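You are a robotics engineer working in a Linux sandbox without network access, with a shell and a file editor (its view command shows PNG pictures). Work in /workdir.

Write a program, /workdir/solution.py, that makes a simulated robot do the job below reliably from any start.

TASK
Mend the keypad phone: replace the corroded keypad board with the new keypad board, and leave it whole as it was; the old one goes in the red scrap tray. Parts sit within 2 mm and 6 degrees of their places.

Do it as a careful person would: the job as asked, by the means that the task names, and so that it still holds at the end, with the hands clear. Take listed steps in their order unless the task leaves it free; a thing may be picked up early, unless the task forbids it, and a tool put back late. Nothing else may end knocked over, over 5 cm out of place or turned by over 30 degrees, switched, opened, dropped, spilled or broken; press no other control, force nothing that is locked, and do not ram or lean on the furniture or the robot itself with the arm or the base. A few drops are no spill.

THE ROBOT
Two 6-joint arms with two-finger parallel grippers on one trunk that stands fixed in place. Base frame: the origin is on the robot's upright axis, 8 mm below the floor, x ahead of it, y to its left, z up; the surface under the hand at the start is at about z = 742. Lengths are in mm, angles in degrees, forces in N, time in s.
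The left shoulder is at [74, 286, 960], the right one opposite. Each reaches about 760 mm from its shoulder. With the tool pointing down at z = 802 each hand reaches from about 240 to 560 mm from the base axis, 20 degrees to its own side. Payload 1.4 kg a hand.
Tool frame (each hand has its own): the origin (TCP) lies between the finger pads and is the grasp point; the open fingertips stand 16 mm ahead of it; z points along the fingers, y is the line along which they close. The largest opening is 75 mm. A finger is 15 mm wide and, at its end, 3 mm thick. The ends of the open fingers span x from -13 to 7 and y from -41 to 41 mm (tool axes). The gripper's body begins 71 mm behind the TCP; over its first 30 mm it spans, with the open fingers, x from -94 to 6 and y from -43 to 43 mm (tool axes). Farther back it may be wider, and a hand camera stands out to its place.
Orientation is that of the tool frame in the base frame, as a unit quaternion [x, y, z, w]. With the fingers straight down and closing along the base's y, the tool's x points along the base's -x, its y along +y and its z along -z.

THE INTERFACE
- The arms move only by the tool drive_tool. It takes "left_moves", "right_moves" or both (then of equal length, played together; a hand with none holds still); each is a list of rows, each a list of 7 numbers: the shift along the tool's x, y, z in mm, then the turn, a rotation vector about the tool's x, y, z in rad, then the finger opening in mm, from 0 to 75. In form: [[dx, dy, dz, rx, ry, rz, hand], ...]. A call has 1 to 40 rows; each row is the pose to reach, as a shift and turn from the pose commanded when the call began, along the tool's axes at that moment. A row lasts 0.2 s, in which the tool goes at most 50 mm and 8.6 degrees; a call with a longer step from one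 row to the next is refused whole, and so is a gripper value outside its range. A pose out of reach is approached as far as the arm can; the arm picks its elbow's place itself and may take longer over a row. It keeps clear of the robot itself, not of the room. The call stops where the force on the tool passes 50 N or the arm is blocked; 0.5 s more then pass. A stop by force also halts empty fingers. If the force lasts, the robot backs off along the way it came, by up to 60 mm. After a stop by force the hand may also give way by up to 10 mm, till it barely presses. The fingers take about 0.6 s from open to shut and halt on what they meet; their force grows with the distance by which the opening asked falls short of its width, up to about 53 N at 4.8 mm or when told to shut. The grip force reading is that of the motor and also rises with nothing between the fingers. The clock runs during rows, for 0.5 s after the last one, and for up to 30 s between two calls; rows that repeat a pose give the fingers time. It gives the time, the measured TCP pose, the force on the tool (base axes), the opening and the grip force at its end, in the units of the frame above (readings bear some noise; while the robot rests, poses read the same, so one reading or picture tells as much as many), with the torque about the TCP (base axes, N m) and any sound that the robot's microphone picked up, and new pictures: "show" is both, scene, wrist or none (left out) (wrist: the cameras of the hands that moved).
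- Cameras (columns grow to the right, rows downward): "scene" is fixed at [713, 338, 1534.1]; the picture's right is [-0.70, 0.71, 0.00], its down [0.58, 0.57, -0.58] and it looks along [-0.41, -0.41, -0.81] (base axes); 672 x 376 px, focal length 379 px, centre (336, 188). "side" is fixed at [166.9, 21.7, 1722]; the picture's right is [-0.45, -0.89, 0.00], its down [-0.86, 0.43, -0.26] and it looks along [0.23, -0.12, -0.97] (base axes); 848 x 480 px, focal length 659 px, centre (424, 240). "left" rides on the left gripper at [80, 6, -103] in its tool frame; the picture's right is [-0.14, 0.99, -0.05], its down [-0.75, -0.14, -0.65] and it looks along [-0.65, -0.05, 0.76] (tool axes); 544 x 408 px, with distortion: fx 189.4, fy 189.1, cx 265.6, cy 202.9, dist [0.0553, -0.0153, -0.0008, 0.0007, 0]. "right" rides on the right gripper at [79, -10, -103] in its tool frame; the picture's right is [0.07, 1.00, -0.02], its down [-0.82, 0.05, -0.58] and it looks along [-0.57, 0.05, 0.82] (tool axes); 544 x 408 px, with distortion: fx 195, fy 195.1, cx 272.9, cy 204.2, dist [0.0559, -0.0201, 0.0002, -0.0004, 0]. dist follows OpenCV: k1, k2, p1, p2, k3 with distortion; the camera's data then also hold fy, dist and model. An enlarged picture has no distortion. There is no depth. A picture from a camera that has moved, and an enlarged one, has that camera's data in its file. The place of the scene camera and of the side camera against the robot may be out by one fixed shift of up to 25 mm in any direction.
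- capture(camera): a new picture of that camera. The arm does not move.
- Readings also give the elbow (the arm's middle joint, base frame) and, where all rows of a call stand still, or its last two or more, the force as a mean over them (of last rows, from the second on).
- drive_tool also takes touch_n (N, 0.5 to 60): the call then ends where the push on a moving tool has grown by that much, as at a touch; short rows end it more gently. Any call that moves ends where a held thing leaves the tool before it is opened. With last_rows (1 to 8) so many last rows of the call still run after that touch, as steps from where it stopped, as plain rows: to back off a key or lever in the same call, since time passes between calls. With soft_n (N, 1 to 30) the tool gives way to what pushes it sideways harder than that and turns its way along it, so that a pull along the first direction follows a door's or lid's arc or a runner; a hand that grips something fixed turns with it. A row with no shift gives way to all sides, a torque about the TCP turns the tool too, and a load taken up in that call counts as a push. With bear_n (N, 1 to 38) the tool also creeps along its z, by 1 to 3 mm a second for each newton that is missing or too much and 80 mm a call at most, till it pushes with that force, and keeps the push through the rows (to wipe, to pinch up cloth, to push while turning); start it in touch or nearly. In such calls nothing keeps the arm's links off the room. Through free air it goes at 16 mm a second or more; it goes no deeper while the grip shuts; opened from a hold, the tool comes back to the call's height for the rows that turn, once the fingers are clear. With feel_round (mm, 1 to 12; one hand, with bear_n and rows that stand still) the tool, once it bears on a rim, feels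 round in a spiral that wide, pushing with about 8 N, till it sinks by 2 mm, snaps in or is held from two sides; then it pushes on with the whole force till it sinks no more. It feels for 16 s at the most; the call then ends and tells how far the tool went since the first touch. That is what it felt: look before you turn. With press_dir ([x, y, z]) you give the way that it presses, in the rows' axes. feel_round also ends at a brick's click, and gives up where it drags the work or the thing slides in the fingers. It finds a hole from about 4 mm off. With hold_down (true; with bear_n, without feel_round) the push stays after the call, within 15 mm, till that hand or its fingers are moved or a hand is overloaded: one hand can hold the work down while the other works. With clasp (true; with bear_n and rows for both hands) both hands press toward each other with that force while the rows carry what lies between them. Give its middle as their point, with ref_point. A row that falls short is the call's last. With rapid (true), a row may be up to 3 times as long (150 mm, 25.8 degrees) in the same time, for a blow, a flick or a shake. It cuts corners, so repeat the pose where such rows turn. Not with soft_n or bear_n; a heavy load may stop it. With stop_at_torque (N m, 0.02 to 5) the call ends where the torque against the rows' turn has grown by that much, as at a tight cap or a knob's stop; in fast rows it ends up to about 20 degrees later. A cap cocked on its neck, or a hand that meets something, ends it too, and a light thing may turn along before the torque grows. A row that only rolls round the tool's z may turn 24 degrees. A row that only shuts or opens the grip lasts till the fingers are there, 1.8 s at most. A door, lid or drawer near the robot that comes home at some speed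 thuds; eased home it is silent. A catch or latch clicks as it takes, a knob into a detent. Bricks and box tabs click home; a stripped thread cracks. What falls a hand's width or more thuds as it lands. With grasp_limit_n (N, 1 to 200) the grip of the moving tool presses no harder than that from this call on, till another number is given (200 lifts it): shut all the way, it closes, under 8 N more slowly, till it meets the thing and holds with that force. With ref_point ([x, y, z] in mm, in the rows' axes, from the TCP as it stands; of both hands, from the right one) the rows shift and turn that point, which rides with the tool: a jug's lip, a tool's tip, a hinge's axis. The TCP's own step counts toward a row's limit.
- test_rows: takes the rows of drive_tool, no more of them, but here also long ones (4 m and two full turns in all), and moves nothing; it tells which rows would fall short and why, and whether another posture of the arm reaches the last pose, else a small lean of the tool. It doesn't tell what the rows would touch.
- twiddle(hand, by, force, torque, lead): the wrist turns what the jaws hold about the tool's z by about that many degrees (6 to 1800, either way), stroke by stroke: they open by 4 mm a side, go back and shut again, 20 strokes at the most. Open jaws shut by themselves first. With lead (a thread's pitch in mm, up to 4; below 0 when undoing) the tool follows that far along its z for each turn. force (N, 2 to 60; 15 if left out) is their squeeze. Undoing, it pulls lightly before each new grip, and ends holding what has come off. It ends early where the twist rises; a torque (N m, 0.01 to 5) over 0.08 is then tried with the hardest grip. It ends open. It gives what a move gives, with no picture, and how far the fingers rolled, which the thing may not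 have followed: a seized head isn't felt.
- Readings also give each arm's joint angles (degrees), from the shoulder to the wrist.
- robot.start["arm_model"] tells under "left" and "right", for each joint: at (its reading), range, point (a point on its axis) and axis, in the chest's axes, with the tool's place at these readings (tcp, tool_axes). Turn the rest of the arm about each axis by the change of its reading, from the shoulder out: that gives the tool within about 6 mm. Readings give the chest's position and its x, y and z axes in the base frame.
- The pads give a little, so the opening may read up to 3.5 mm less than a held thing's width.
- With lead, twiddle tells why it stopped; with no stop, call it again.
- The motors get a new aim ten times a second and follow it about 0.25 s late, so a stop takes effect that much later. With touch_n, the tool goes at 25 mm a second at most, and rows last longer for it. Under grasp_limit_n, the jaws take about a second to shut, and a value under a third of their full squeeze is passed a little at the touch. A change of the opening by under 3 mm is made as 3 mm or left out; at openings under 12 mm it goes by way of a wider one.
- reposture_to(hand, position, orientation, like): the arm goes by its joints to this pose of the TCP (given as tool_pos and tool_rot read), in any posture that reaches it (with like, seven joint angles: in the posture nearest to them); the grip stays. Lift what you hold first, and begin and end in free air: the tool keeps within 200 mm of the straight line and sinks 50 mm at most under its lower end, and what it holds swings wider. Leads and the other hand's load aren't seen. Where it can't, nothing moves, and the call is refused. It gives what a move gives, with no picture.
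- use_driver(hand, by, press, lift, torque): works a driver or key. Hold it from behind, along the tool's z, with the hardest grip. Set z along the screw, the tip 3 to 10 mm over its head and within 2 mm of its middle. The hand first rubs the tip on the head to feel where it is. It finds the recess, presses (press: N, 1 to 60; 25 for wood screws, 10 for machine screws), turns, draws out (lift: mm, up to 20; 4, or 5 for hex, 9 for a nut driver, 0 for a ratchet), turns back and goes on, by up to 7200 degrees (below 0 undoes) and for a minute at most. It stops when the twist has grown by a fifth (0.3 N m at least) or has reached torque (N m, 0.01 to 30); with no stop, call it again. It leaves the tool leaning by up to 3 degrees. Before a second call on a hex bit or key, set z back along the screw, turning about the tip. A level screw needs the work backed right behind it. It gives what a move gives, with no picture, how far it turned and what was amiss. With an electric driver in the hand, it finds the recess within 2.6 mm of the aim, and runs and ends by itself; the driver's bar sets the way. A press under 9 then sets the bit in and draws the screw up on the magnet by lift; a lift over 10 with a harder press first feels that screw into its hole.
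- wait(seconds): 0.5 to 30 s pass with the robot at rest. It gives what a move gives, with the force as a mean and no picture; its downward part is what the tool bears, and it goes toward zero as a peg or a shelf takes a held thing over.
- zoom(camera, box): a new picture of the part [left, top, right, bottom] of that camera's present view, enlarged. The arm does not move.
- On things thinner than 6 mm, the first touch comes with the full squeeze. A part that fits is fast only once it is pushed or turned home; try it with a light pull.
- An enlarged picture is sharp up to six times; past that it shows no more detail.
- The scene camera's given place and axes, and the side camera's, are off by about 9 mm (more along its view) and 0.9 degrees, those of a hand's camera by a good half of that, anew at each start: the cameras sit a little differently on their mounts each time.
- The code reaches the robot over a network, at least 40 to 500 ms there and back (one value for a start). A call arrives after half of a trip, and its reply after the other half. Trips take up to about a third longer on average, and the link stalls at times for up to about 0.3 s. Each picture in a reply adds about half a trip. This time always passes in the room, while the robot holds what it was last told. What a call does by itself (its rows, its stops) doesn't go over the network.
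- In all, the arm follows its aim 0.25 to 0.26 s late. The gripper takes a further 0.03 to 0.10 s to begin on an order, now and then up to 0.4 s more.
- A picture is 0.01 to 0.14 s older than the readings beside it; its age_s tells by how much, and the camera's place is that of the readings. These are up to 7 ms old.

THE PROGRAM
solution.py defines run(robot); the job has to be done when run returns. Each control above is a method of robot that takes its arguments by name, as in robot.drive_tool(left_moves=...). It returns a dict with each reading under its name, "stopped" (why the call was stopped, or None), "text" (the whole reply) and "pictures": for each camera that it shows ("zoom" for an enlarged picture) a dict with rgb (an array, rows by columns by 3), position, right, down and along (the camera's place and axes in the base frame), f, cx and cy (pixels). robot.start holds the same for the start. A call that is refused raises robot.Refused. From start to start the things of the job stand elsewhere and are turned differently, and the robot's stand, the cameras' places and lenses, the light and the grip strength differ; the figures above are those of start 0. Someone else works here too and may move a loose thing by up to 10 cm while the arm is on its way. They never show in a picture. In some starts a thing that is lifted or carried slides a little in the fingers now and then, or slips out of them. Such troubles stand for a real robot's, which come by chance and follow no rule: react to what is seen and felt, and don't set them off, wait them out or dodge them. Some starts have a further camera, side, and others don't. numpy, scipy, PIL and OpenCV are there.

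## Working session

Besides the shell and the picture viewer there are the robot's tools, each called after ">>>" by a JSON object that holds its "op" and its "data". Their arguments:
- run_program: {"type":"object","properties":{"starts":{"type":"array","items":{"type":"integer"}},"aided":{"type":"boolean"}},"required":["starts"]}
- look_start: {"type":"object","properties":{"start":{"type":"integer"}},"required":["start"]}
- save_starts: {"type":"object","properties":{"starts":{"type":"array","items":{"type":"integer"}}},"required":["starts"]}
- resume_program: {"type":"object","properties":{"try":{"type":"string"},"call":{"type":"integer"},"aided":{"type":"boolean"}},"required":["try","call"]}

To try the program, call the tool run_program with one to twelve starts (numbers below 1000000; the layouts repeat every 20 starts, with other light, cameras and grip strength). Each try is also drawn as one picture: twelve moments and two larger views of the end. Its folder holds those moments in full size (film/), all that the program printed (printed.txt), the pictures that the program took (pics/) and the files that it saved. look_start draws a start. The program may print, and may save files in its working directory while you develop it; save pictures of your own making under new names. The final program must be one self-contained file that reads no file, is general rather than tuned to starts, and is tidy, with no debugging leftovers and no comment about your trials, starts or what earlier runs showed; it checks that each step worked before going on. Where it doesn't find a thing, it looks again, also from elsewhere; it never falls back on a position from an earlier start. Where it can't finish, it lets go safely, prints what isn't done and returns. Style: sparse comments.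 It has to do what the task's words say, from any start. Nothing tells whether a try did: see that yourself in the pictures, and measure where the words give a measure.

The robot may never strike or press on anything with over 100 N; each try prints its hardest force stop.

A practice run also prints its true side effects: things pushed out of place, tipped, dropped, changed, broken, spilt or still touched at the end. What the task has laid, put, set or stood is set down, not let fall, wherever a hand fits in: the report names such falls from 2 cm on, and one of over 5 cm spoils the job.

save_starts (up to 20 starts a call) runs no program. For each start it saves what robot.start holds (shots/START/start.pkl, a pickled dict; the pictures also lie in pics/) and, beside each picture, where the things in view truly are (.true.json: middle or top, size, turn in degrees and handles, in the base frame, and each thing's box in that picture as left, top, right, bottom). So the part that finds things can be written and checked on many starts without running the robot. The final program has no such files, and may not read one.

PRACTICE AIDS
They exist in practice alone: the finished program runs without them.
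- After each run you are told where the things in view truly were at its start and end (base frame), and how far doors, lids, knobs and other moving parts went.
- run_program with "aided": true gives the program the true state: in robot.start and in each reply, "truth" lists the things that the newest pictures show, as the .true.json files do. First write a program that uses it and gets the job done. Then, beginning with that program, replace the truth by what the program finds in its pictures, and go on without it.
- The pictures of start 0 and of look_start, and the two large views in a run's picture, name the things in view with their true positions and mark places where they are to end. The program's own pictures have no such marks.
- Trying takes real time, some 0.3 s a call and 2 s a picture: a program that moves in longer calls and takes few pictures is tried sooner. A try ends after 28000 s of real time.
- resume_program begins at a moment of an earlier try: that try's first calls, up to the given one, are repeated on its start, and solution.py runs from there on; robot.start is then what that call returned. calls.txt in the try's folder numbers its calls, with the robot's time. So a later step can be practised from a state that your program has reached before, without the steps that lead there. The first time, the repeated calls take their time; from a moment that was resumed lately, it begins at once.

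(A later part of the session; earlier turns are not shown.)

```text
truly, at the end (base frame, mm): new keypad board middle [422.0, 102.0, 758.0], turned -83.0 degrees; white mid frame middle [423.0, 102.0, 762.0], turned -84.0 degrees; grey rubber keypad middle [401.0, 99.0, 767.0], turned -84.0 degrees; small phone display middle [444.0, 104.0, 766.0], turned -84.0 degrees; gold earpiece middle [470.0, 107.0, 766.0], turned -84.0 degrees; black back shell middle [422.0, 102.0, 756.0], turned -84.0 degrees; orange front cover middle [422.0, 102.0, 762.0], turned -83.0 degrees; corroded keypad board middle [590.0, 445.0, 746.0], turned -72.0 degrees; scrap top [589.0, 445.0, 744.0], turned -72.0 degrees; privacy film pack middle [249.0, -602.0, 647.0], turned 6.0 degrees; narrow board rest middle [493.0, -237.0, 744.0], turned -86.0 degrees; screen glass pack middle [248.0, -633.0, 649.0], turned 5.0 degrees; red scrap tray middle [589.0, 445.0, 752.0], turned -72.0 degrees; earpiece pack middle [243.0, -665.0, 634.0], turned 6.0 degrees; privacy film pack middle [266.0, -690.0, 643.0], turned 5.0 degrees; lens guard pack middle [264.0, -719.0, 641.0], turned 6.0 degrees
truly, parts that move: bottom right small parts cabinet drawer slides from 0 (shut) to 125 (open) mm: 0 at the start, 0 to 0 on the way, 0 at the end
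7,109.1,751.9 y7.8 t0.3)
     in holder front cover [ 0.   0.   1.4 -0.2  0.1 -0.1] [0.1 1.6]
> press_cover t 617
    go l (420.7,109.7,791.9 y7.9 t0.0) err [-0.2 -1.   0.2] [ 0.  -0.2 -0.1] short 0.2 F [ 2.2 -0.5  0.5] se e79
   v074 l phone holder r 4 q 0.99 [-0.6 -0.9  0.1  0.1 -0.1 -0. ] (415.3,108.0,744.3 y7.9 t0.2)
   v074 l front cover r 4 q 0.96 [ 0.1 -0.  -0.1 -0.1  0.  -0. ] (415.8,109.1,751.8 y7.8 t0.4)
     in holder front cover [ 0.1  0.   1.3 -0.4  0.1 -0.1] [0.2 1.5]
    go l (420.7,109.7,786.9 y7.9 t0.0) err [-0.7  0.3  0.3] [0.  0.2 0.1] short 0.2 F [-0.6  0.8 -0.5] se e79
    go l (420.7,109.7,781.9 y7.9 t0.0) err [ 2.7 -0.3  3.2] [ 0.4 -0.3 -0.1] short 3.3 F [ 2.  -1.3  1.1] seto e79
   !! 634 left snap None [-0.7 -0.7 13.6]
   bear left 16 [-0.7 -0.7 13.6]
   bear left 0 [-0.6 -0.8  1.2]
    go l (420.7,109.7,795.9 y7.9 t0.0) err [0.2 0.7 0.6] [-0.1  0.2  0. ] short 0.6 F [ 0.  -0.5 -0.5] se e78
   fingers 75 74.9
   v075 l phone holder r 4 q 0.99 [ 0.4  1.  -0.2 -0.   0.2  0.1] (416.0,110.1,744.0 y8.0 t0.2)
   v075 l front cover r 4 q 0.95 [-0.1  0.1 -1.1 -0.2 -0.1  0.4] (415.7,109.1,750.7 y8.2 t0.5)
     in holder front cover [-0.1  0.1  0.2 -0.5 -0.   0.3] [0.5 0.4]
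The phone is mended and the corroded board is in the scrap tray.
    go l (250.0,400.0,926.2 y0.0 t0.0) err [ 2.1  1.  -1.6] [-0.3 -0.4 -0.3] short -1.5 F [1.7 0.9 0.6]  e117
END t 648 cpu 9
============================================================================================================================================================================================================================================================================================================================================================================================================================================================================================================================================================================================================================================================================================================================================================================================================================================================================================================================================================================================================================================================================================================================================

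start 35: the program ran to its end; ended at 689 s after 228 calls; force stops 0; side effects: none; picture: runs/029_start35/film.png
truly, at the start (base frame, mm): new keypad board middle [461.0, -362.0, 745.0], turned 73.0 degrees; grey rubber keypad middle [335.0, -80.0, 763.0], turned -81.0 degrees; small phone display middle [379.0, -74.0, 761.0], turned -81.0 degrees; black back shell middle [358.0, -77.0, 751.0], turned -81.0 degrees; orange front cover middle [358.0, -77.0, 758.0], turned -81.0 degrees; scrap top [461.0, 296.0, 739.0], turned -55.0 degrees; leaflet middle [605.0, -35.0, 876.0], turned -81.0 degrees; narrow board rest middle [462.0, -364.0, 739.0], turned -82.0 degrees; red scrap tray middle [461.0, 296.0, 747.0], turned -55.0 degrees
truly, at the end (base frame, mm): new keypad board middle [357.0, -77.0, 753.0], turned -81.0 degrees; white mid frame middle [357.0, -77.0, 758.0], turned -81.0 degrees; grey rubber keypad middle [335.0, -81.0, 763.0], turned -82.0 degrees; small phone display middle [378.0, -74.0, 761.0], turned -82.0 degrees; gold earpiece middle [405.0, -70.0, 761.0], turned -82.0 degrees; black back shell middle [358.0, -77.0, 751.0], turned -81.0 degrees; orange front cover middle [358.0, -77.0, 758.0], turned -82.0 degrees; corroded keypad board middle [461.0, 294.0, 741.0], turned -55.0 degrees; scrap top [461.0, 296.0, 739.0], turned -55.0 degrees; narrow board rest middle [462.0, -362.0, 739.0], turned -83.0 degrees; coiled cable middle [263.0, 684.0, 906.0]; red scrap tray middle [461.0, 296.0, 747.0], turned -55.0 degrees; bottom right small parts cabinet drawer middle [425.0, 676.0, 929.0], slid to 0.0 (shut 0.0, open 125.0); third right small parts cabinet drawer middle [425.0, 676.0, 1002.0], slid to 0.0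 (shut 0.0, open 125.0); top drawer middle [266.0, 799.0, 779.0], slid to 0.0 (shut 0.0, open 475.0)
truly, parts that move: bottom right small parts cabinet drawer slides from 0 (shut) to 125 (open) mm: 0 at the start, 0 to 0 on the way, 0 at the end; third right small parts cabinet drawer slides from 0 (shut) to 125 (open) mm: 0 at the start, 0 to 0 on the way, 0 at the end; top drawer slides from 0 (shut) to 475 (open) mm: 0 at the start, 0 to 0 on the way, 0 at the end
] (363.2,-80.4,748.4 y8.4 t0.2)
     in holder front cover [ 0.4  0.   1.2 -0.2 -0.   0.2] [0.5 1.3]
> press_cover t 656
    go r (367.8,-79.8,788.8 y8.2 t0.0) err [-0.6 -0.  -1.4] [0.1 0.1 0.3] short -1.4 F [ 0.2  0.7 -1. ] se e90
   v072 r phone holder r 4 q 0.99 [-0.4 -0.8  0.2 -0.1  0.1 -0.1] (362.6,-81.4,741.1 y8.1 t0.1)
   v072 r front cover r 4 q 0.95 [ 0.  -0.  -0.  -0.1 -0.  -0. ] (363.2,-80.4,748.4 y8.4 t0.3)
     in holder front cover [ 0.4  0.   1.2 -0.3 -0.1  0.1] [0.5 1.4]
    go r (367.8,-79.8,783.8 y8.2 t0.0) err [-0.1 -0.4  0.8] [-0.1  0.1 -0.2] short 0.8 F [0. 0. 0.] se e90
    go r (367.8,-79.8,778.8 y8.2 t0.0) err [1.1 1.3 3. ] [-0.2 -0.5 -0.1] short 2.9 F [ 0.5  0.4 -0.4] seto e90
   !! 674 right snap None [-1.4 -0.3 15.2]
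   bear right 16 [-1.4 -0.3 15.2]
   bear right 0 [0.4 0.3 0.8]
    go r (367.8,-79.8,792.8 y8.2 t0.0) err [0.1 1.  1.4] [ 0.1 -0.3  0.2] short 1.4 F [-0.8  0.   0.8] se e90
   fingers 75 74.5
   v073 r phone holder r 4 q 0.99 [ 0.2  0.3 -0.4 -0.1 -0.1 -0.1] (363.0,-80.1,740.5 y8.2 t0.1)
   v073 r front cover r 4 q 0.94 [-0.5  0.1 -1.1  0.2  0.1 -0.6] (362.7,-80.5,747.4 y7.8 t0.1)
     in holder front cover [-0.1  0.1  0.1 -0.1  0.  -0.4] [0.6 0.2]
The phone is mended and the corroded board is in the scrap tray.
    go r (250.0,-400.0,922.9 y0.0 t0.0) err [-2.  -0.2 -3.6] [0.1 0.8 0. ] short -3.6 F [-1.2  0.8 -0.8]  e119
END t 688 cpu 9
============================================================================================================================================================================================================================================================================================================================================================================================================================================================================================================================================================================================================================================================================================================================================================================================================================================================================================================================================================================================================================================================================================================================================
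```

```bash
cd /workdir && cp -r src bak/src029 && wc -l src/*.py && cat st.sh mk.sh && ./st.sh 029 | head -80
```

```text
   90 src/a_geom.py
  114 src/b_shapes.py
  172 src/c_vision.py
  201 src/d_hand.py
  301 src/e_eyes.py
  338 src/f_job.py
 1216 total
#!/bin/sh
# short status of a run: ./st.sh 025
for d in /workdir/runs/$1_*; do echo "== $(basename $d) $(grep -h '^   !!' $d/printed.txt | awk '{print $4"@"$2}' | grep -v None | tr '\n' ' ') $(grep -h '^END' $d/printed.txt)"; grep -h "^Snag\|^Not done\|^The phone\|Error\|^CRASH" $d/printed.txt | cut -c1-150 | uniq -c; done
#!/bin/sh
cd /workdir; cat src/*.py > final.py; if [ "$1" = f ]; then cp final.py solution.py; else cat final.py dev.py > solution.py; fi; python3 -c "import solution"
== 029_start22 pop@104 snap@614 pop@622 snap@640  END t 654 cpu 10
      2 Snag: the tray isn't where it was.
      1 The phone is mended and the corroded board is in the scrap tray.
== 029_start23 pop@110 snap@615  END t 629 cpu 10
      1 Snag: the left arm stopped: stopped in row 7 (left hand): the held thing left the tool; the commanded pose is now the measured one.
      1 The phone is mended and the corroded board is in the scrap tray.
== 029_start27 pop@110 snap@520  END t 532 cpu 9
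      1 Snag: the cover doesn't come loose.
      1 Snag: the left arm stopped: stopped in row 9 (left hand): the force on the tool passed its limit at 65 N (the readings are from after the stop); the c
      1 The phone is mended and the corroded board is in the scrap tray.
== 029_start28 pop@128 snap@644  END t 659 cpu 9
      1 Snag: the right arm stopped: stopped in row 17 (right hand): the held thing left the tool; the commanded pose is now the measured one.
      1 The phone is mended and the corroded board is in the scrap tray.
== 029_start29 pop@123 pop@127 snap,@549  END t 564 cpu 8
      1 The phone is mended and the corroded board is in the scrap tray.
== 029_start30 pop@111 snap@526  END t 539 cpu 9
      1 The phone is mended and the corroded board is in the scrap tray.
== 029_start31 pop@144 snap@624  END t 639 cpu 9
      1 The phone is mended and the corroded board is in the scrap tray.
== 029_start33  END t 314 cpu 4
      6 Snag: the other hand doesn't get over the phone.
      1 Not done: taking the cover off, taking the frame out, putting the corroded board in the tray, fitting the new board, putting the frame back, putting t
== 029_start34 pop@143 snap@634  END t 648 cpu 9
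      1 The phone is mended and the corroded board is in the scrap tray.
== 029_start35 pop@143 snap@674  END t 688 cpu 9
      1 The phone is mended and the corroded board is in the scrap tray.
```

```bash
cd /workdir && cat src/f_job.py
```

```text
# ---------------------------------------------------------------- the repair

# Ways for both hands to be at the phone with about 2 cm between them: the lean of the hand that
# pulls the cover, then the direction, lean and roll of the hand that holds the phone down.
STANCES = ((0, 60, 55, 100), (0, 66, 50, 112), (-12, 60, 44, 112), (-12, 70, 40, 130),
           (10, 60, 56, 100), (10, 68, 50, 114), (20, 56, 58, 100))


class Repair(Bench):

    # -------- planning

    def serves(self, part, place, hand, lean, flip):
        tool = levelled(place) @ grasp_pose(part.tip, lean, flip)
        return lean >= self.least_lean(place) and all(hand.reaches(raised(tool, z)) for z in (40, -5))

    def grasps(self, part, place):
        options = product(LEANS, self.nearer_first(place), (0, 180))
        return [(hand, lean, flip) for lean, hand, flip in options if self.serves(part, place, hand, lean, flip)]

    def route(self, part, goals):
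        """A grasp, and either a goal or a spot from which the part can be taken anew, turned or by the other hand."""
        takes = self.grasps(part, part.pose)
        for grasp, goal in product(takes, goals):
            if self.serves(part, goal, *grasp):
                return grasp, goal, True
        gives = [grasp for goal in goals for grasp in self.grasps(part, goal)]
        between = flat(*(part.pose[:2, 3] + goals[0][:2, 3]) / 2)
        for n in (2, 8):
            for spot in self.spots(part, between, (0, 180, 90, -90, 60, -120, 120, -60) if takes and gives else ()):
                grasp = next((g for g in takes[:n] if self.serves(part, spot, *g)), None)
                if grasp and any(self.serves(part, spot @ flat(yaw=-6), *g) and self.serves(part, spot @ flat(yaw=6), *g) for g in gives[:n]):
                    return grasp, spot, False
        raise Trouble(f"no way is found to carry the {part.name}")

    # -------- taking

    def straddle(self, hand, part, grasp):
        """Brings the open fingers down on both sides of the part."""
        def target(above=0.0):
            return raised((levelled(part.pose) if tilt_of(part.pose) < 3 else part.pose) @ grasp, above)

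        hand.opening = min(75, part.size[1] + 20)
        for _ in range(4):
            self.travel(hand, target(part.size[2] - part.tip + 22), settle=True)
            if not self.look(hand, part):
                raise Trouble(f"the {part.name} isn't where it was")
            if apart(hand.tool, target()) < 3 and abs(gap(hand.tool, target())[5]) < 3:
                break
        hand.go(target(6), step=8, settle=True)
        if not self.look(hand, part) or apart(hand.tool, target()) > 6:
            raise Trouble(f"the {part.name} isn't where it was")
        on_table = part.tip < 0 and not self.is_seated(part)
        for _ in range(3):
            hand.go(target(), step=8, settle=True, touching=on_table)
            if on_table or abs(hand.tool[2, 3] - target()[2, 3]) < 0.8:
                break

    def pinch(self, hand, part):
        hand.fingers(0, grasp_limit_n=part.squeeze)
        if abs(hand.width - part.size[1] * hand.scale) > 3:
            raise Trouble(f"the grip on the {part.name} is {hand.width:.1f} mm wide")
        hand.held, hand.grip = part, inv(hand.tool) @ part.pose

    def pick(self, part, hand, lean, flip):
        self.straddle(hand, part, grasp_pose(part.tip, lean, flip))
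        self.pinch(hand, part)
        self.lift(hand)

    def lift(self, hand):
        """Raises what the hand holds until it is seen at carrying height."""
        part = hand.held
        part.pose = hand.tool @ hand.grip
        inside = self.seat(part)[2, 3] + part.entry - part.pose[2, 3]
        if inside > 0 and apart(part.pose, self.seat(part)) < 10:
            hand.go(raised(hand.tool, inside), step=1.5, shake=True, touching=True)
        for _ in range(3):
            hand.go(raised(hand.tool, max(0, self.carry_height(part) - (hand.tool @ hand.grip)[2, 3])), step=8, settle=True)
            self.look(hand, anchoring=False)
            if part.pose[2, 3] > self.carry_height(part) - 3:
                return
        raise Trouble(f"the {part.name} doesn't rise")

    # -------- putting

    def release(self, hand):
        part, hand.held = hand.held, None
        if part:
            part.pose = hand.tool @ hand.grip
        hand.fingers(hand.width + 12)
        start = hand.tool
        hand.go(raised(start, max(self.table + 70 - start[2, 3], 10)), step=10, settle=True)
        if part and not self.look(hand, part):
            raise Trouble(f"the {part.name} isn't seen where it was put")

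    def set_down(self, hand, goal):
        """Lowers what the hand holds until the arm is borne up, and lets go."""
        target = goal @ inv(hand.grip)
        for depth in (2, 6, 10, 14, 18, 22):
            short = hand.go(raised(target, -depth), step=5, settle=True, touching=True)
            if short > 2.5:
                break
        if not 2.5 < short < 16:
            raise Trouble(f"the {hand.held.name} doesn't come to rest at the height expected")
        hand.go(raised(target, short - depth - 1), touching=True, settle=True)
        self.release(hand)

    def put_on_table(self, hand, goal):
        self.travel(hand, raised(goal, 18) @ inv(hand.grip), settle=True)
        self.look(hand)
        self.set_down(hand, goal)

    def put_aside(self, hand, _=None):
        part = hand.held
        heading = yaw_of(inv(self.holder.pose) @ hand.tool @ hand.grip)
        for spot in self.spots(part, flat(y=5 * hand.side) @ hand.tool @ hand.grip, (heading,)):
            if all(hand.reaches(flat(x, 0, z) @ spot @ inv(hand.grip)) for x in (-10, 15) for z in (-8, 40)) and self.grasps(part, spot):
                self.put_on_table(hand, spot)
                return
        raise Trouble(f"there is no room for the {part.name} on the table")

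    def tray_places(self):
        return [raised(self.tray.pose, 3.5) @ flat(yaw=flip) for flip in (0, 180)]

    def put_in_tray(self, hand, goal):
        part = hand.held
        for _ in range(4):
            self.travel(hand, raised(goal, 36) @ inv(hand.grip), settle=True)
            if not self.look(hand, self.tray) and not self.spot(hand, self.tray):
                raise Trouble("the tray isn't where it was")
            goal = min(self.tray_places(), key=lambda T: abs(wrap(yaw_of(T) - yaw_of(part.pose))))
            if part.off(goal)[0] < 7:
                self.set_down(hand, goal)
                return
        raise Trouble("the hand doesn't get over the tray")

    def put_in_phone(self, hand, goal, entry=None):
        part = hand.held
        entry = entry or part.entry
        self.travel(hand, raised(goal, entry + 4) @ inv(hand.grip), settle=True)
        for _ in range(4):
            self.look(hand)
            for _ in range(5):
                hand.go(raised(goal, entry - 2) @ inv(hand.grip), settle=True)
                self.look(hand)
                if part.off(goal)[0] < 0.8:
                    break
            hand.go(raised(goal, -1) @ inv(hand.grip), step=1.2, shake=True, touching=True)
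            self.look(hand)
            if self.is_seated(part):
                self.release(hand)
                return
            hand.go(raised(goal, entry + 2) @ inv(hand.grip), step=2, shake=True)
        raise Trouble(f"the {part.name} doesn't go into its place")

    # -------- the cover's snap fit

    def stance(self):
        for (lean, direction, slant, roll), hand in product(STANCES, self.nearer_first(self.holder.pose)):
            helper = self.other(hand)
            grasp = flat(40 * hand.scale) @ grasp_pose(self.cover.tip, lean)
            thumb = (self.holder.pose @ flat(-28, 0, 25, -direction * helper.side) @ pose(turn=(0, -slant, 0))
                     @ flat(yaw=roll * helper.side) @ DOWN @ flat(z=-FINGERTIP[2]))
            if helper.reaches(thumb) and all(hand.reaches(raised(self.seat(self.cover) @ grasp, z)) for z in (0, 35)):
                return hand, grasp, thumb
        hand, lean, _ = self.route(self.cover, [self.cover.pose])[0]
        return hand, grasp_pose(self.cover.tip, lean), None

    @contextmanager
    def held_down(self, helper, thumb):
        """The other hand keeps the phone in its holder, through the cover's keypad window."""
        beside = self.holder.pose @ flat(-10, 170 * helper.side) @ grasp_pose(115, 10)
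        over = pose(self.holder.pose[:3, :3] @ (-8, 30 * helper.side, 32)) @ thumb
        helper.opening = 0
        try:
            helper.go(beside, over, settle=True)
            self.anchor(helper, self.picture(helper, [(self.holder, self.holder.pose)], 10))
            helper.go(raised(thumb, 8), step=10, settle=True)
            if apart(helper.tool, thumb) > 6:
                raise Trouble("the other hand doesn't get over the phone")
            helper.go(raised(thumb, -1), step=4, touching=True)
            helper.bear(14)
            yield
        finally:
            helper.bear(0)
            helper.go(raised(helper.tool, 10), over, beside)
            helper.opening = 75
            self.park(helper)

    def keys_came_along(self, hand):
        lift = self.cover.pose[2, 3] - self.seat(self.cover)[2, 3]
        guess = raised(self.cover.pose @ inv(self.seat(self.cover)) @ self.seat(self.keypad), -lift / 2)
        T, quality = fit(self.last_picture, np.array(call_keys_shape()), scaled(inv(hand.camera) @ guess, 1 / hand.scale), 6,
                         slack=(10, 10, 20, 0.5, 0.5, 3))
        return quality > 0.3 and (hand.camera @ scaled(T, hand.scale))[2, 3] > guess[2, 3]

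    def pull_cover(self):
        """Rocks the cover off the back shell, which may sit looser in the holder than the cover does on it."""
        hand, grasp, thumb = self.stance()
        self.straddle(hand, self.cover, grasp)
        hand.fingers(self.cover.size[1] + 8)
        with nullcontext() if thumb is None else self.held_down(self.other(hand), thumb):
            self.pinch(hand, self.cover)
            seat, grasp = self.cover.pose, inv(hand.grip)
            for pull in range(6, 70, 4):
                hand.go(*(seat @ pose((0, 0, pull), (roll, 0, 0)) @ grasp for roll in (2.5, 2.5, -2.5, -2.5, 0)), step=6, touching=True)
                if (hand.tool @ hand.grip)[2, 3] > seat[2, 3] + 3:
                    break
            hand.go(raised(seat, 6) @ grasp, step=4, touching=True)
        for _ in range(2):
            hand.go(raised(seat, 10) @ inv(hand.grip), step=2, shake=True, touching=True)
            self.look(hand)
            if self.cover.pose[2, 3] > seat[2, 3] + 6:
                break
        else:
            hand.go(hand.tool, settle=True, touching=True)
            self.release(hand)
            raise Trouble("the cover doesn't come loose")
        if self.keys_came_along(hand):
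            self.put_in_phone(hand, self.seat(self.cover), 9)
            self.press_cover()
            raise Trouble("the phone came out with its cover")
        self.lift(hand)
        return hand

    def press_cover(self):
        """Presses on the cover's rim until it sits as low as it does when snapped home."""
        hand = self.nearer_first(self.holder.pose)[0]
        seat = self.seat(self.cover)
        top = seat @ flat(4) @ grasp_pose(self.cover.size[2] * hand.scale, self.upright(hand) or 0)
        for force in (16, 26, 36, 42, 42):
            hand.opening = 40 * hand.scale
            self.travel(hand, raised(top, 8), settle=True)
            self.look(hand, self.cover)
            hand.go(raised(top, 3), settle=True)
            hand.go(raised(top, -2), step=3, settle=True, touching=True)
            hand.bear(force)
            hand.bear(0)
            hand.go(raised(top, 12), step=6, settle=True)
            hand.fingers(75)
            if self.look(hand, self.cover) and self.is_seated(self.cover) and gap(seat, self.cover.pose)[2] < 0.55:
                return
        raise Trouble("the cover doesn't snap home")

    # -------- the steps

    def is_seated(self, part):
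        sideways, height = part.off(self.seat(part))
        return sideways < 2.2 and height < (4 if part is self.cover else 2.7)

    def is_aside(self, part):
        outline = apply(inv(self.holder.pose) @ part.pose, grid(np.linspace(part.lo[0], part.hi[0], 5), (part.lo[1], part.hi[1]), [0]))
        return not np.all(np.abs(outline[:, :2]) < self.holder.hi[:2] + 5, axis=1).any()

    def is_scrapped(self, part):
        outline = apply(inv(self.tray.pose) @ part.pose, corners(part.lo, part.hi))
        return np.all(np.abs(outline[:, :2]) < self.tray.hi[:2] + 3) and tilt_of(part.pose) < 9 and outline[:, 2].mean() < 17

    def move(self, part, done, goals, put):
        while True:
            for thing in (part, self.tray):
                if thing.lost:
                    self.search(thing)
            if done(part):
                return
            self.moves_left -= 1
            if self.moves_left < 0:
                raise Trouble(f"the {part.name} doesn't get to its place")
            if part is self.cover and self.is_seated(part):
                self.put_aside(self.pull_cover())
            else:
                grasp, goal, direct = self.route(part, goals())
                self.pick(part, *grasp)
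                (put if direct else self.put_on_table)(grasp[0], goal)

    def take_off(self, part):
        self.move(part, self.is_aside, lambda: [part.pose], self.put_aside)

    def scrap(self, part):
        self.tray.lost = True
        self.move(part, self.is_scrapped, self.tray_places, self.put_in_tray)

    def install(self, part):
        self.move(part, self.is_seated, lambda: [self.seat(part)], self.put_in_phone)

    def empty_hands(self):
        """Sets down whatever is still held."""
        for hand in self.hands:
            hand.note(self.robot.wait(seconds=0.5))
            part = hand.held
            if hand.load:
                hand.bear(0)
            if part and abs(hand.width - part.size[1] * hand.scale) > 4:
                part.pose, part.lost, hand.held = hand.tool @ hand.grip, True, None
            elif part:
                with suppress(Trouble):
                    self.put_aside(hand)
            if hand.held:
                with suppress(Trouble):
                    hand.go(raised(hand.tool, self.table - (hand.tool @ hand.grip)[2, 3]), step=4, touching=True)
            if hand.opening == 0:
                with suppress(Trouble):
                    self.release(hand)

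    def attempt(self, step, *parts):
        self.moves_left = 10
        for tries_left in reversed(range(6)):
            try:
                return step(*parts)
            except Trouble as trouble:
                print(f"Snag: {trouble}.")
                self.empty_hands()
                if not tries_left:
                    raise

    def mend(self):
        steps = [("finding the things", self.survey),
                 ("taking the cover off", self.take_off, self.cover),
                 ("taking the frame out", self.take_off, self.frame),
                 ("putting the corroded board in the tray", self.scrap, self.old),
                 ("fitting the new board", self.install, self.new),
                 ("putting the frame back", self.install, self.frame),
                 ("putting the cover back", self.install, self.cover),
                 ("pressing the cover home", self.press_cover)]
        try:
            while steps:
                self.attempt(*steps[0][1:])
                steps.pop(0)
            print("The phone is mended and the corroded board is in the scrap tray.")
        except Trouble:
            print("Not done: " + ", ".join(step[0] for step in steps) + ".")
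        for hand in self.hands:
            with suppress(Trouble):
                self.park(hand)


def run(robot):
    Repair(robot).mend()
```

```bash
cd /workdir && cat src/a_geom.py src/b_shapes.py src/c_vision.py
```

```text
"""Replace the keypad board of the phone. Lengths are in mm, poses are 4 x 4 matrices."""
from contextlib import contextmanager, nullcontext, suppress
from itertools import product

import cv2
import numpy as np
from scipy.optimize import least_squares
from scipy.spatial.transform import Rotation


class Trouble(Exception):
    pass


# ---------------------------------------------------------------- geometry

def pose(p=(0, 0, 0), turn=(0, 0, 0)):
    T = np.eye(4)
    T[:3, :3] = cv2.Rodrigues(np.radians(turn))[0]
    T[:3, 3] = p
    return T


def flat(x=0.0, y=0.0, z=0.0, yaw=0.0):
    return pose((x, y, z), (0, 0, yaw))


def raised(T, by):
    return flat(z=by) @ T


def inv(T):
    out = np.eye(4)
    out[:3, :3] = T[:3, :3].T
    out[:3, 3] = -T[:3, :3].T @ T[:3, 3]
    return out


def apply(T, P):
    return np.asarray(P, float) @ T[:3, :3].T + T[:3, 3]


def scaled(T, factor):
    out = T.copy()
    out[:3, 3] *= factor
    return out


def rotvec(T):
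    return Rotation.from_matrix(T[:3, :3]).as_rotvec()


def yaw_of(T):
    return np.degrees(np.arctan2(T[1, 0], T[0, 0]))


def tilt_of(T):
    return np.degrees(np.arccos(np.clip(T[2, 2], -1, 1)))


def levelled(T):
    return flat(*T[:3, 3], yaw_of(T))


def wrap(angle):
    return (angle + 180) % 360 - 180


def gap(A, B):
    """Shift (mm) and turn (degrees) that lead from A to B, in A's axes."""
    D = inv(A) @ B
    return np.r_[D[:3, 3], np.degrees(rotvec(D))]


def nudged(T, d):
    return T @ pose(d[:3], d[3:])


def apart(A, B):
    return np.linalg.norm(A[:2, 3] - B[:2, 3])


def corners(lo, hi):
    return np.array(list(product(*zip(lo, hi))), float)


def grid(*axes):
    return np.stack(np.meshgrid(*axes), -1).reshape(-1, len(axes))


# ---------------------------------------------------------------- what the things look like
# A shape is a table of edge points: place, tangent, outward normal, height of the wall below, tone.
# A tone weighs log R, G, B and strong redness so that the inside of the edge scores higher than the outside.
# Sizes are nominal, x points to the display end; the true scale is measured at run time.

DARK = (-1 / 3, -1 / 3, -1 / 3, 0)
PALE = (1, 0, 0, -1)
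GREY = (1.4, -0.8, -0.6, -3)
RED = (1, -0.7, -0.3, 0)
ORANGE = (0.8, -0.3, -0.5, 0)
GOLD = (0.7, 0, -0.7, 0)
GREEN = (-0.4, 1.2, -0.8, 0)
OLIVE = (0.3, 0.85, -1, -1.5)


def line(a, b, z, tone, wall=0.0, step=2.0):
    a, d = np.array(a, float), np.subtract(b, a)
    n = max(1, round(np.linalg.norm(d) / step))
    tx, ty = d / np.linalg.norm(d)
    return [[*(a + d * (i + 0.5) / n), z, tx, ty, 0, ty, -tx, 0, wall, *tone] for i in range(n)]


def rect(x0, x1, y0, y1, z, tone, wall=0.0, r=1.0, step=2.0):
    sides = [((x0 + r, y0), (x1 - r, y0)), ((x1, y0 + r), (x1, y1 - r)),
             ((x1 - r, y1), (x0 + r, y1)), ((x0, y1 - r), (x0, y0 + r))]
    return [row for a, b in sides for row in line(a, b, z, tone, wall, step)]


def disc(x, y, r, z, tone, n):
    turns = np.arange(n) * 2 * np.pi / n
    return [[x + r * c, y + r * s, z, -s, c, 0, c, s, 0, 0, *tone] for c, s in zip(np.cos(turns), np.sin(turns))]


def mirrored(rows):
    return [np.multiply(row, [sx, sy, 1] * 3 + [1] * 5) for row in rows for sx in (1, -1) for sy in (1, -1)]


def holder_shape():
    bracket = [((65, 14), (65, 31)), ((64, 32.15), (47, 32.15)), ((45.85, 31), (45.85, 27.5)), ((60.5, 13), (64, 13))]
    quarter = [row for a, b in bracket for row in line(a, b, 5.1, DARK, 5.1, 1)]
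    quarter += line((42, 26), (0, 26), 6, DARK, 6, 3) + line((58.9, 0), (58.9, 11), 6, DARK, 6)
    return rect(-85.15, 85.15, -50.2, 50.2, 0, GREY, r=6, step=3) + mirrored(quarter)


def cover_shape():
    window = np.negative(ORANGE)
    return (rect(-59, 59, -26, 26, 18.1, ORANGE, 18.1, 7) + rect(-44.15, -2.45, -18, 18, 18.1, window, r=3)
            + rect(7.75, 40.55, -16.2, 16.2, 18.1, window, r=2))


def frame_shape():
    return rect(-56.25, 56.25, -22.35, 22.35, 3.4, PALE, 3.4, 4.5, 1.5) + mirrored(disc(51, 16.4, 1.65, 3.4, DARK, 10))


def call_keys_shape():
    return rect(12.4, 19.6, 6.3, 16.9, 9.7, GREEN, r=1.5, step=0.7) + rect(12.4, 19.6, -16.9, -6.3, 9.7, RED, r=1.5, step=0.7)


def keypad_shape():
    return rect(-22.3, 22.3, -19.25, 19.25, 6.6, DARK, 6.6, 10) + call_keys_shape()


def display_shape():
    return rect(-12.9, 18, -15.9, 15.9, 6.1, DARK) + rect(-18.25, -14.35, -9.7, 9.7, 6.1, ORANGE)


def earpiece_shape():
    return rect(-4.15, 4.15, -8.05, 8.05, 6.3, GOLD, 4, 2.5, 0.7) + rect(-2.25, 2.25, -5.8, 5.8, 6.3, np.negative(GOLD), 0, 1.5, 0.7)


def board_shape(tone, pads=False):
    rows = rect(-54.2, 54.2, -21.3, 21.3, 3.2, tone, 3.2, 4)
    for patch in ((7.6, 31, -15.6, 15.6), (34.75, 44.5, 2.9, 12.6), (36.7, 40.6, -13.6, -1.9)):
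        rows += rect(*patch, 3.35, np.negative(tone))
    for i, j in product(range(5 * pads), (-1, 0, 1)):
        rows += disc(-40.63 + 8.7 * i, 11.6 * j, 2.96, 3.35, RED, 4)
    return rows


def tray_shape():
    """Without the far end, so that it fits trays of any length."""
    return [row for a, b in (((-65, -48), (60, -48)), ((60, 48), (-65, 48)), ((-77, 36), (-77, -36)))
            for row in line(a, b, 24, RED, 24)]


def finger_shape(opening):
    outline = np.array([(-40, 1.46, -25.8), (-6, -0.16, 14.1), (7, 0, 15.1), (7, 2.93, 16.2),
                        (7.6, 7.58, -12.2), (7.6, 17.58, -36)]) + (0, opening / 2, 0)
    normals = [(0, -1, 0), (0, -1, 0), (1, 0, 1), (0, 1, 0), (0, 1, 0)]
    rows = [[*(a + (b - a) * (i + 1) / (n + 1)), *((b - a) / np.linalg.norm(b - a)), *normal, 0, *DARK]
            for a, b, normal, n in zip(outline, outline[1:], normals, (16, 8, 6, 14, 10)) for i in range(n)]
    return np.vstack([rows, np.multiply(rows, [1, -1, 1] * 3 + [1] * 5)])


class Thing:
    """Its origin is the middle of its underside. seat: (x, z) of its place in the holder, or on the frame.
    tip: height of the fingertips when it is gripped. entry: how far over its seat it is free of the phone."""

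    def __init__(self, name, shape, size, tone=None, seat=(0, 0), tip=0.0, entry=0.0, squeeze=15, riders=()):
        self.name, self.shape, self.size, self.tone = name, np.array(shape), np.array(size, float), tone
        self.seat, self.tip, self.entry, self.squeeze, self.riders = flat(seat[0], 0, seat[1]), tip, entry, squeeze, riders
        self.lo, self.hi = self.size * (-0.5, -0.5, 0), self.size * (0.5, 0.5, 1)
        self.pose, self.lost = None, False

    def with_riders(self):
        return np.vstack([self.shape] + [r.shape + np.r_[r.seat[:3, 3], np.zeros(11)] for r in self.riders])

    def off(self, goal):
        """How far its corners are from where they would be at the goal: sideways and in height."""
        C = corners(self.lo, self.hi)[::2]
        d = apply(inv(goal) @ self.pose, C) - C
        return np.linalg.norm(d[:, :2], axis=1).max(), np.abs(d[:, 2]).max()


# ---------------------------------------------------------------- pictures

def shades(rgb):
    log = np.log(rgb + 14)
    return np.concatenate([log, np.maximum(log[..., :1] - log[..., 1:2] - 0.25, 0)], -1)


class Picture:
    def __init__(self, data):
        self.rgb = np.ascontiguousarray(data["rgb"])
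        self.h, self.w = self.rgb.shape[:2]
        self.f = np.array([data["f"], data.get("fy", data["f"])])
        self.c = np.array([data["cx"], data["cy"]]) - 0.5
        self.dist = data.get("dist")
        self.pose = pose(data["position"])
        self.pose[:3, :3] = Rotation.from_matrix(np.c_[data["right"], data["down"], data["along"]]).as_matrix()
        self.smooth = cv2.GaussianBlur(self.rgb.astype(np.float32), (0, 0), 0.7)
        self.hidden = np.zeros((self.h, self.w), np.uint8)

    def project(self, P):
        xy = P[..., :2] / np.maximum(P[..., 2:], 1.0)
        if self.dist is not None:
            r2 = np.minimum((xy ** 2).sum(-1, keepdims=True), 3.3)
            xy = xy * (1 + self.dist[0] * r2 + self.dist[1] * r2 ** 2)
        return xy * self.f + self.c

    def sample(self, uv):
        return cv2.remap(self.smooth, uv.astype(np.float32), None, cv2.INTER_LINEAR, borderMode=cv2.BORDER_REPLICATE)

    def shows(self, uv):
        u, v = np.moveaxis(np.round(np.clip(uv, -9, 9999)).astype(int), -1, 0)
        inside = (u > 2) & (v > 2) & (u < self.w - 3) & (v < self.h - 3)
        return inside & (self.hidden[np.clip(v, 0, self.h - 1), np.clip(u, 0, self.w - 1)] == 0)

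    def hide(self, P):
        hull = cv2.convexHull(np.clip(self.project(P), -9999, 9999).astype(np.int32))
        cv2.fillConvexPoly(self.hidden, hull, 1)

    def colours(self, P):
        """The shades at a 2-d array of points in the room, and whether they are in view."""
        uv = self.project(apply(inv(self.pose), P))
        return shades(self.sample(uv)), self.shows(uv)


def blobs(pic, thing, table):
    """Poses of the patches on the table that have the thing's tone and size, the likeliest first."""
    cell, x0, y0 = 2.5, 50, -750
    X, Y = np.meshgrid(np.arange(x0, 800, cell), np.arange(y0, -y0, cell))
    colour, seen = pic.colours(np.stack([X, Y, np.full(X.shape, table + 6 + thing.size[2] / 2)], -1))
    if not seen.any():
        return []
    tone = colour @ thing.tone
    found = []
    for level in np.arange(np.percentile(tone[seen], 15), tone[seen].max(), 0.06):
        mask = cv2.morphologyEx(((tone > level) & seen).astype(np.uint8), cv2.MORPH_CLOSE, np.ones((3, 3), np.uint8))
        for contour in cv2.findContours(mask, cv2.RETR_LIST, cv2.CHAIN_APPROX_SIMPLE)[0]:
            (u, v), (a, b), yaw = cv2.minAreaRect(contour)
            ratio = (np.array([max(a, b), min(a, b)]) + 1) * cell / (thing.size[:2] + 0.4 * thing.size[2])
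            fill = -cv2.contourArea(contour, True) / (a * b + 1)
            if 0.75 < ratio[0] < 1.25 and 0.7 < ratio[1] < 1.45 and fill > 0.45:
                found.append((np.abs(np.log(ratio)) @ (2, 1) - fill, x0 + u * cell, y0 + v * cell, yaw + 90 * (a < b)))
    poses = []
    for _, x, y, yaw in sorted(found):
        T = flat(x, y, table + 6, yaw)
        if all(apart(T, other) > 12 for other in poses):
            poses.append(T)
    return poses[:4]


def looks_corroded(pic, T):
    """A sound board is much greener than its metal shield, a corroded one isn't."""
    places = [grid(np.linspace(*xs, 8), (-y, y), [3.2]) for xs, y in (((-45, 0), 19), ((10, 28), 9))]
    base, shield = np.median(pic.colours(apply(T, places))[0] @ (-1, 1, 0, 0), axis=1)
    return base - shield < 0.22


def behind_box(P, T, lo, hi):
    """Which points (camera frame) a box with pose T hides."""
    eye = inv(T)[:3, 3]
    ray = apply(inv(T), P) - eye
    ray[np.abs(ray) < 1e-9] = 1e-9
    a, b = (lo - eye) / ray, (hi - eye) / ray
    enter = np.minimum(a, b).max(1)
    return (enter < np.maximum(a, b).min(1)) & (enter < 1)


class Edges:
    """The edge points of a shape that a picture should show, and where they are found in it."""

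    def __init__(self, pic, shape, T, boxes=()):
        eye = inv(T)[:3, 3]
        P = shape[:, 0:3].copy()
        wall_seen = ((eye - P) * shape[:, 6:9]).sum(1) > 0
        P[wall_seen, 2] -= shape[wall_seen, 9]
        C = apply(T, P)
        ok = pic.shows(pic.project(C)) & (C[:, 2] > 20)
        for box in boxes:
            ok &= ~behind_box(C, *box)
        self.pic, self.P, self.rows = pic, P[ok], shape[ok]
        self.uv = pic.project(C[ok])
        along = pic.project(apply(T, self.P + 0.1 * self.rows[:, 3:6])) - self.uv
        outward = pic.project(apply(T, self.P + 0.1 * self.rows[:, 6:9])) - self.uv
        self.along = along / (np.linalg.norm(along, axis=1, keepdims=True) + 1e-12)
        normal = self.along[:, ::-1] * (1, -1)
        self.normal = normal * np.where((normal * outward).sum(1) < 0, -1, 1)[:, None]

    def profile(self, reach):
        """Along each normal: the offsets, the contrast in the edge's tone, and the plain slope."""
        s = np.arange(-reach - 1.5, reach + 1.51, 0.5)
        uv = self.uv[:, None] + self.normal[:, None] * s[:, None]
        rgb = sum(self.pic.sample(uv + k * self.along[:, None]) for k in (-1.5, 0, 1.5)) / 3
        tone = (shades(rgb) * self.rows[:, None, 10:]).sum(-1)
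        slope = np.linalg.norm(rgb[:, 1:-5] + rgb[:, 2:-4] - rgb[:, 4:-2] - rgb[:, 5:-1], axis=-1)
        return s[3:-3], tone[:, :-6] - tone[:, 6:], slope

    def match(self, reach):
        s, contrast, slope = self.profile(reach)
        rows = np.arange(len(slope))
        k = (np.sqrt(np.clip(contrast, 0, None)) * np.exp(-0.7 * (s / reach) ** 2)).argmax(1)
        j = np.clip((slope * (np.abs(s - s[k][:, None]) < 1.1)).argmax(1), 1, len(s) - 2)
        a, b, c = slope[rows, j - 1], slope[rows, j], slope[rows, j + 1]
        offset = s[j] + 0.5 * np.clip((a - c) / np.minimum(2 * (a - 2 * b + c), -1e-6), -1, 1)
        self.target = self.uv + self.normal * offset[:, None]
        self.weight = np.clip((contrast[rows, k] - 0.04) / 0.08, 0, 1) * (k > 0) * (k < len(s) - 1)

    def misfit(self, T):
        return ((self.pic.project(apply(T, self.P)) - self.target) * self.normal).sum(1)

    def jacobian(self, T):
        moved = [self.pic.project(apply(nudged(T, d), self.P)) - self.uv for d in np.eye(6) * 0.01]
        return (np.array(moved) * self.normal).sum(-1).T * 100


def coarse_fit(pic, shape, T, reach, boxes, turning):
    """The best of many shifts and turns of the shape, by the votes of its edge points."""
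    e = Edges(pic, shape, T, boxes)
    if len(e.P) < 16:
        return T
    per_mm = pic.f[0] / np.linalg.norm(T[:3, 3])
    s, contrast, _ = e.profile(np.ceil(2.2 * reach * per_mm))
    width = int(reach * per_mm / 6) * 2 + 1
    votes = cv2.blur(cv2.dilate(np.clip(contrast, 0, 0.3).astype(np.float32), np.ones((1, width), np.uint8)), (width, 1))
    eye = inv(T)[:3, 3]
    ways = np.array([[1, 0, 0, 0, 0, 0], [0, 1, 0, 0, 0, 0], [*eye / np.linalg.norm(eye), 0, 0, 0], [0, 0, 0, 0, 0, 0.7 * turning]])
    steps = grid(*[np.linspace(-reach, reach, n) for n in ((13, 13, 3, 7) if turning else (17, 17, 9, 1))]) @ ways
    k = np.clip(np.rint(2 * (steps @ e.jacobian(T).T - s[0])).astype(int), 0, len(s) - 1)
    score = votes[np.arange(len(e.P)), k].mean(1) - 0.002 * np.linalg.norm(steps, axis=1) / reach
    return nudged(T, steps[score.argmax()])


def fit(pic, shape, T, reach, boxes=(), slack=(10, 10, 10, 5, 5, 8)):
    """The pose of a shape in the camera's frame, and the share of its edge points that agree with it."""
    prior = T
    while reach > 1.5:
        T = coarse_fit(pic, shape, T, reach, boxes, slack[5] > 2)
        reach /= 2.2
    for span, noise in ((7, 2.5), (5, 1.5), (4, 0.9), (3, 0.6), (3, 0.5)):
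        e = Edges(pic, shape, T, boxes)
        if len(e.P) < max(16, 0.15 * len(shape)):
            return prior, 0.0
        e.match(span)
        J = e.jacobian(T)
        hold = (3 * noise / np.array(slack, float)) ** 2
        for _ in range(4):
            r = e.misfit(T)
            JW = J.T * (e.weight / (1 + (r / noise) ** 2))
            T = nudged(T, -np.linalg.solve(JW @ J + np.diag(hold), JW @ r + hold * gap(prior, T)))
    good = (np.abs(r) < 1.2) & (e.weight > 0)
    lengthwise = np.abs(e.rows[:, 6]) < 0.7
    return T, min((good[some].sum() + 1) / (some.sum() + 2) for some in (lengthwise, ~lengthwise))
```

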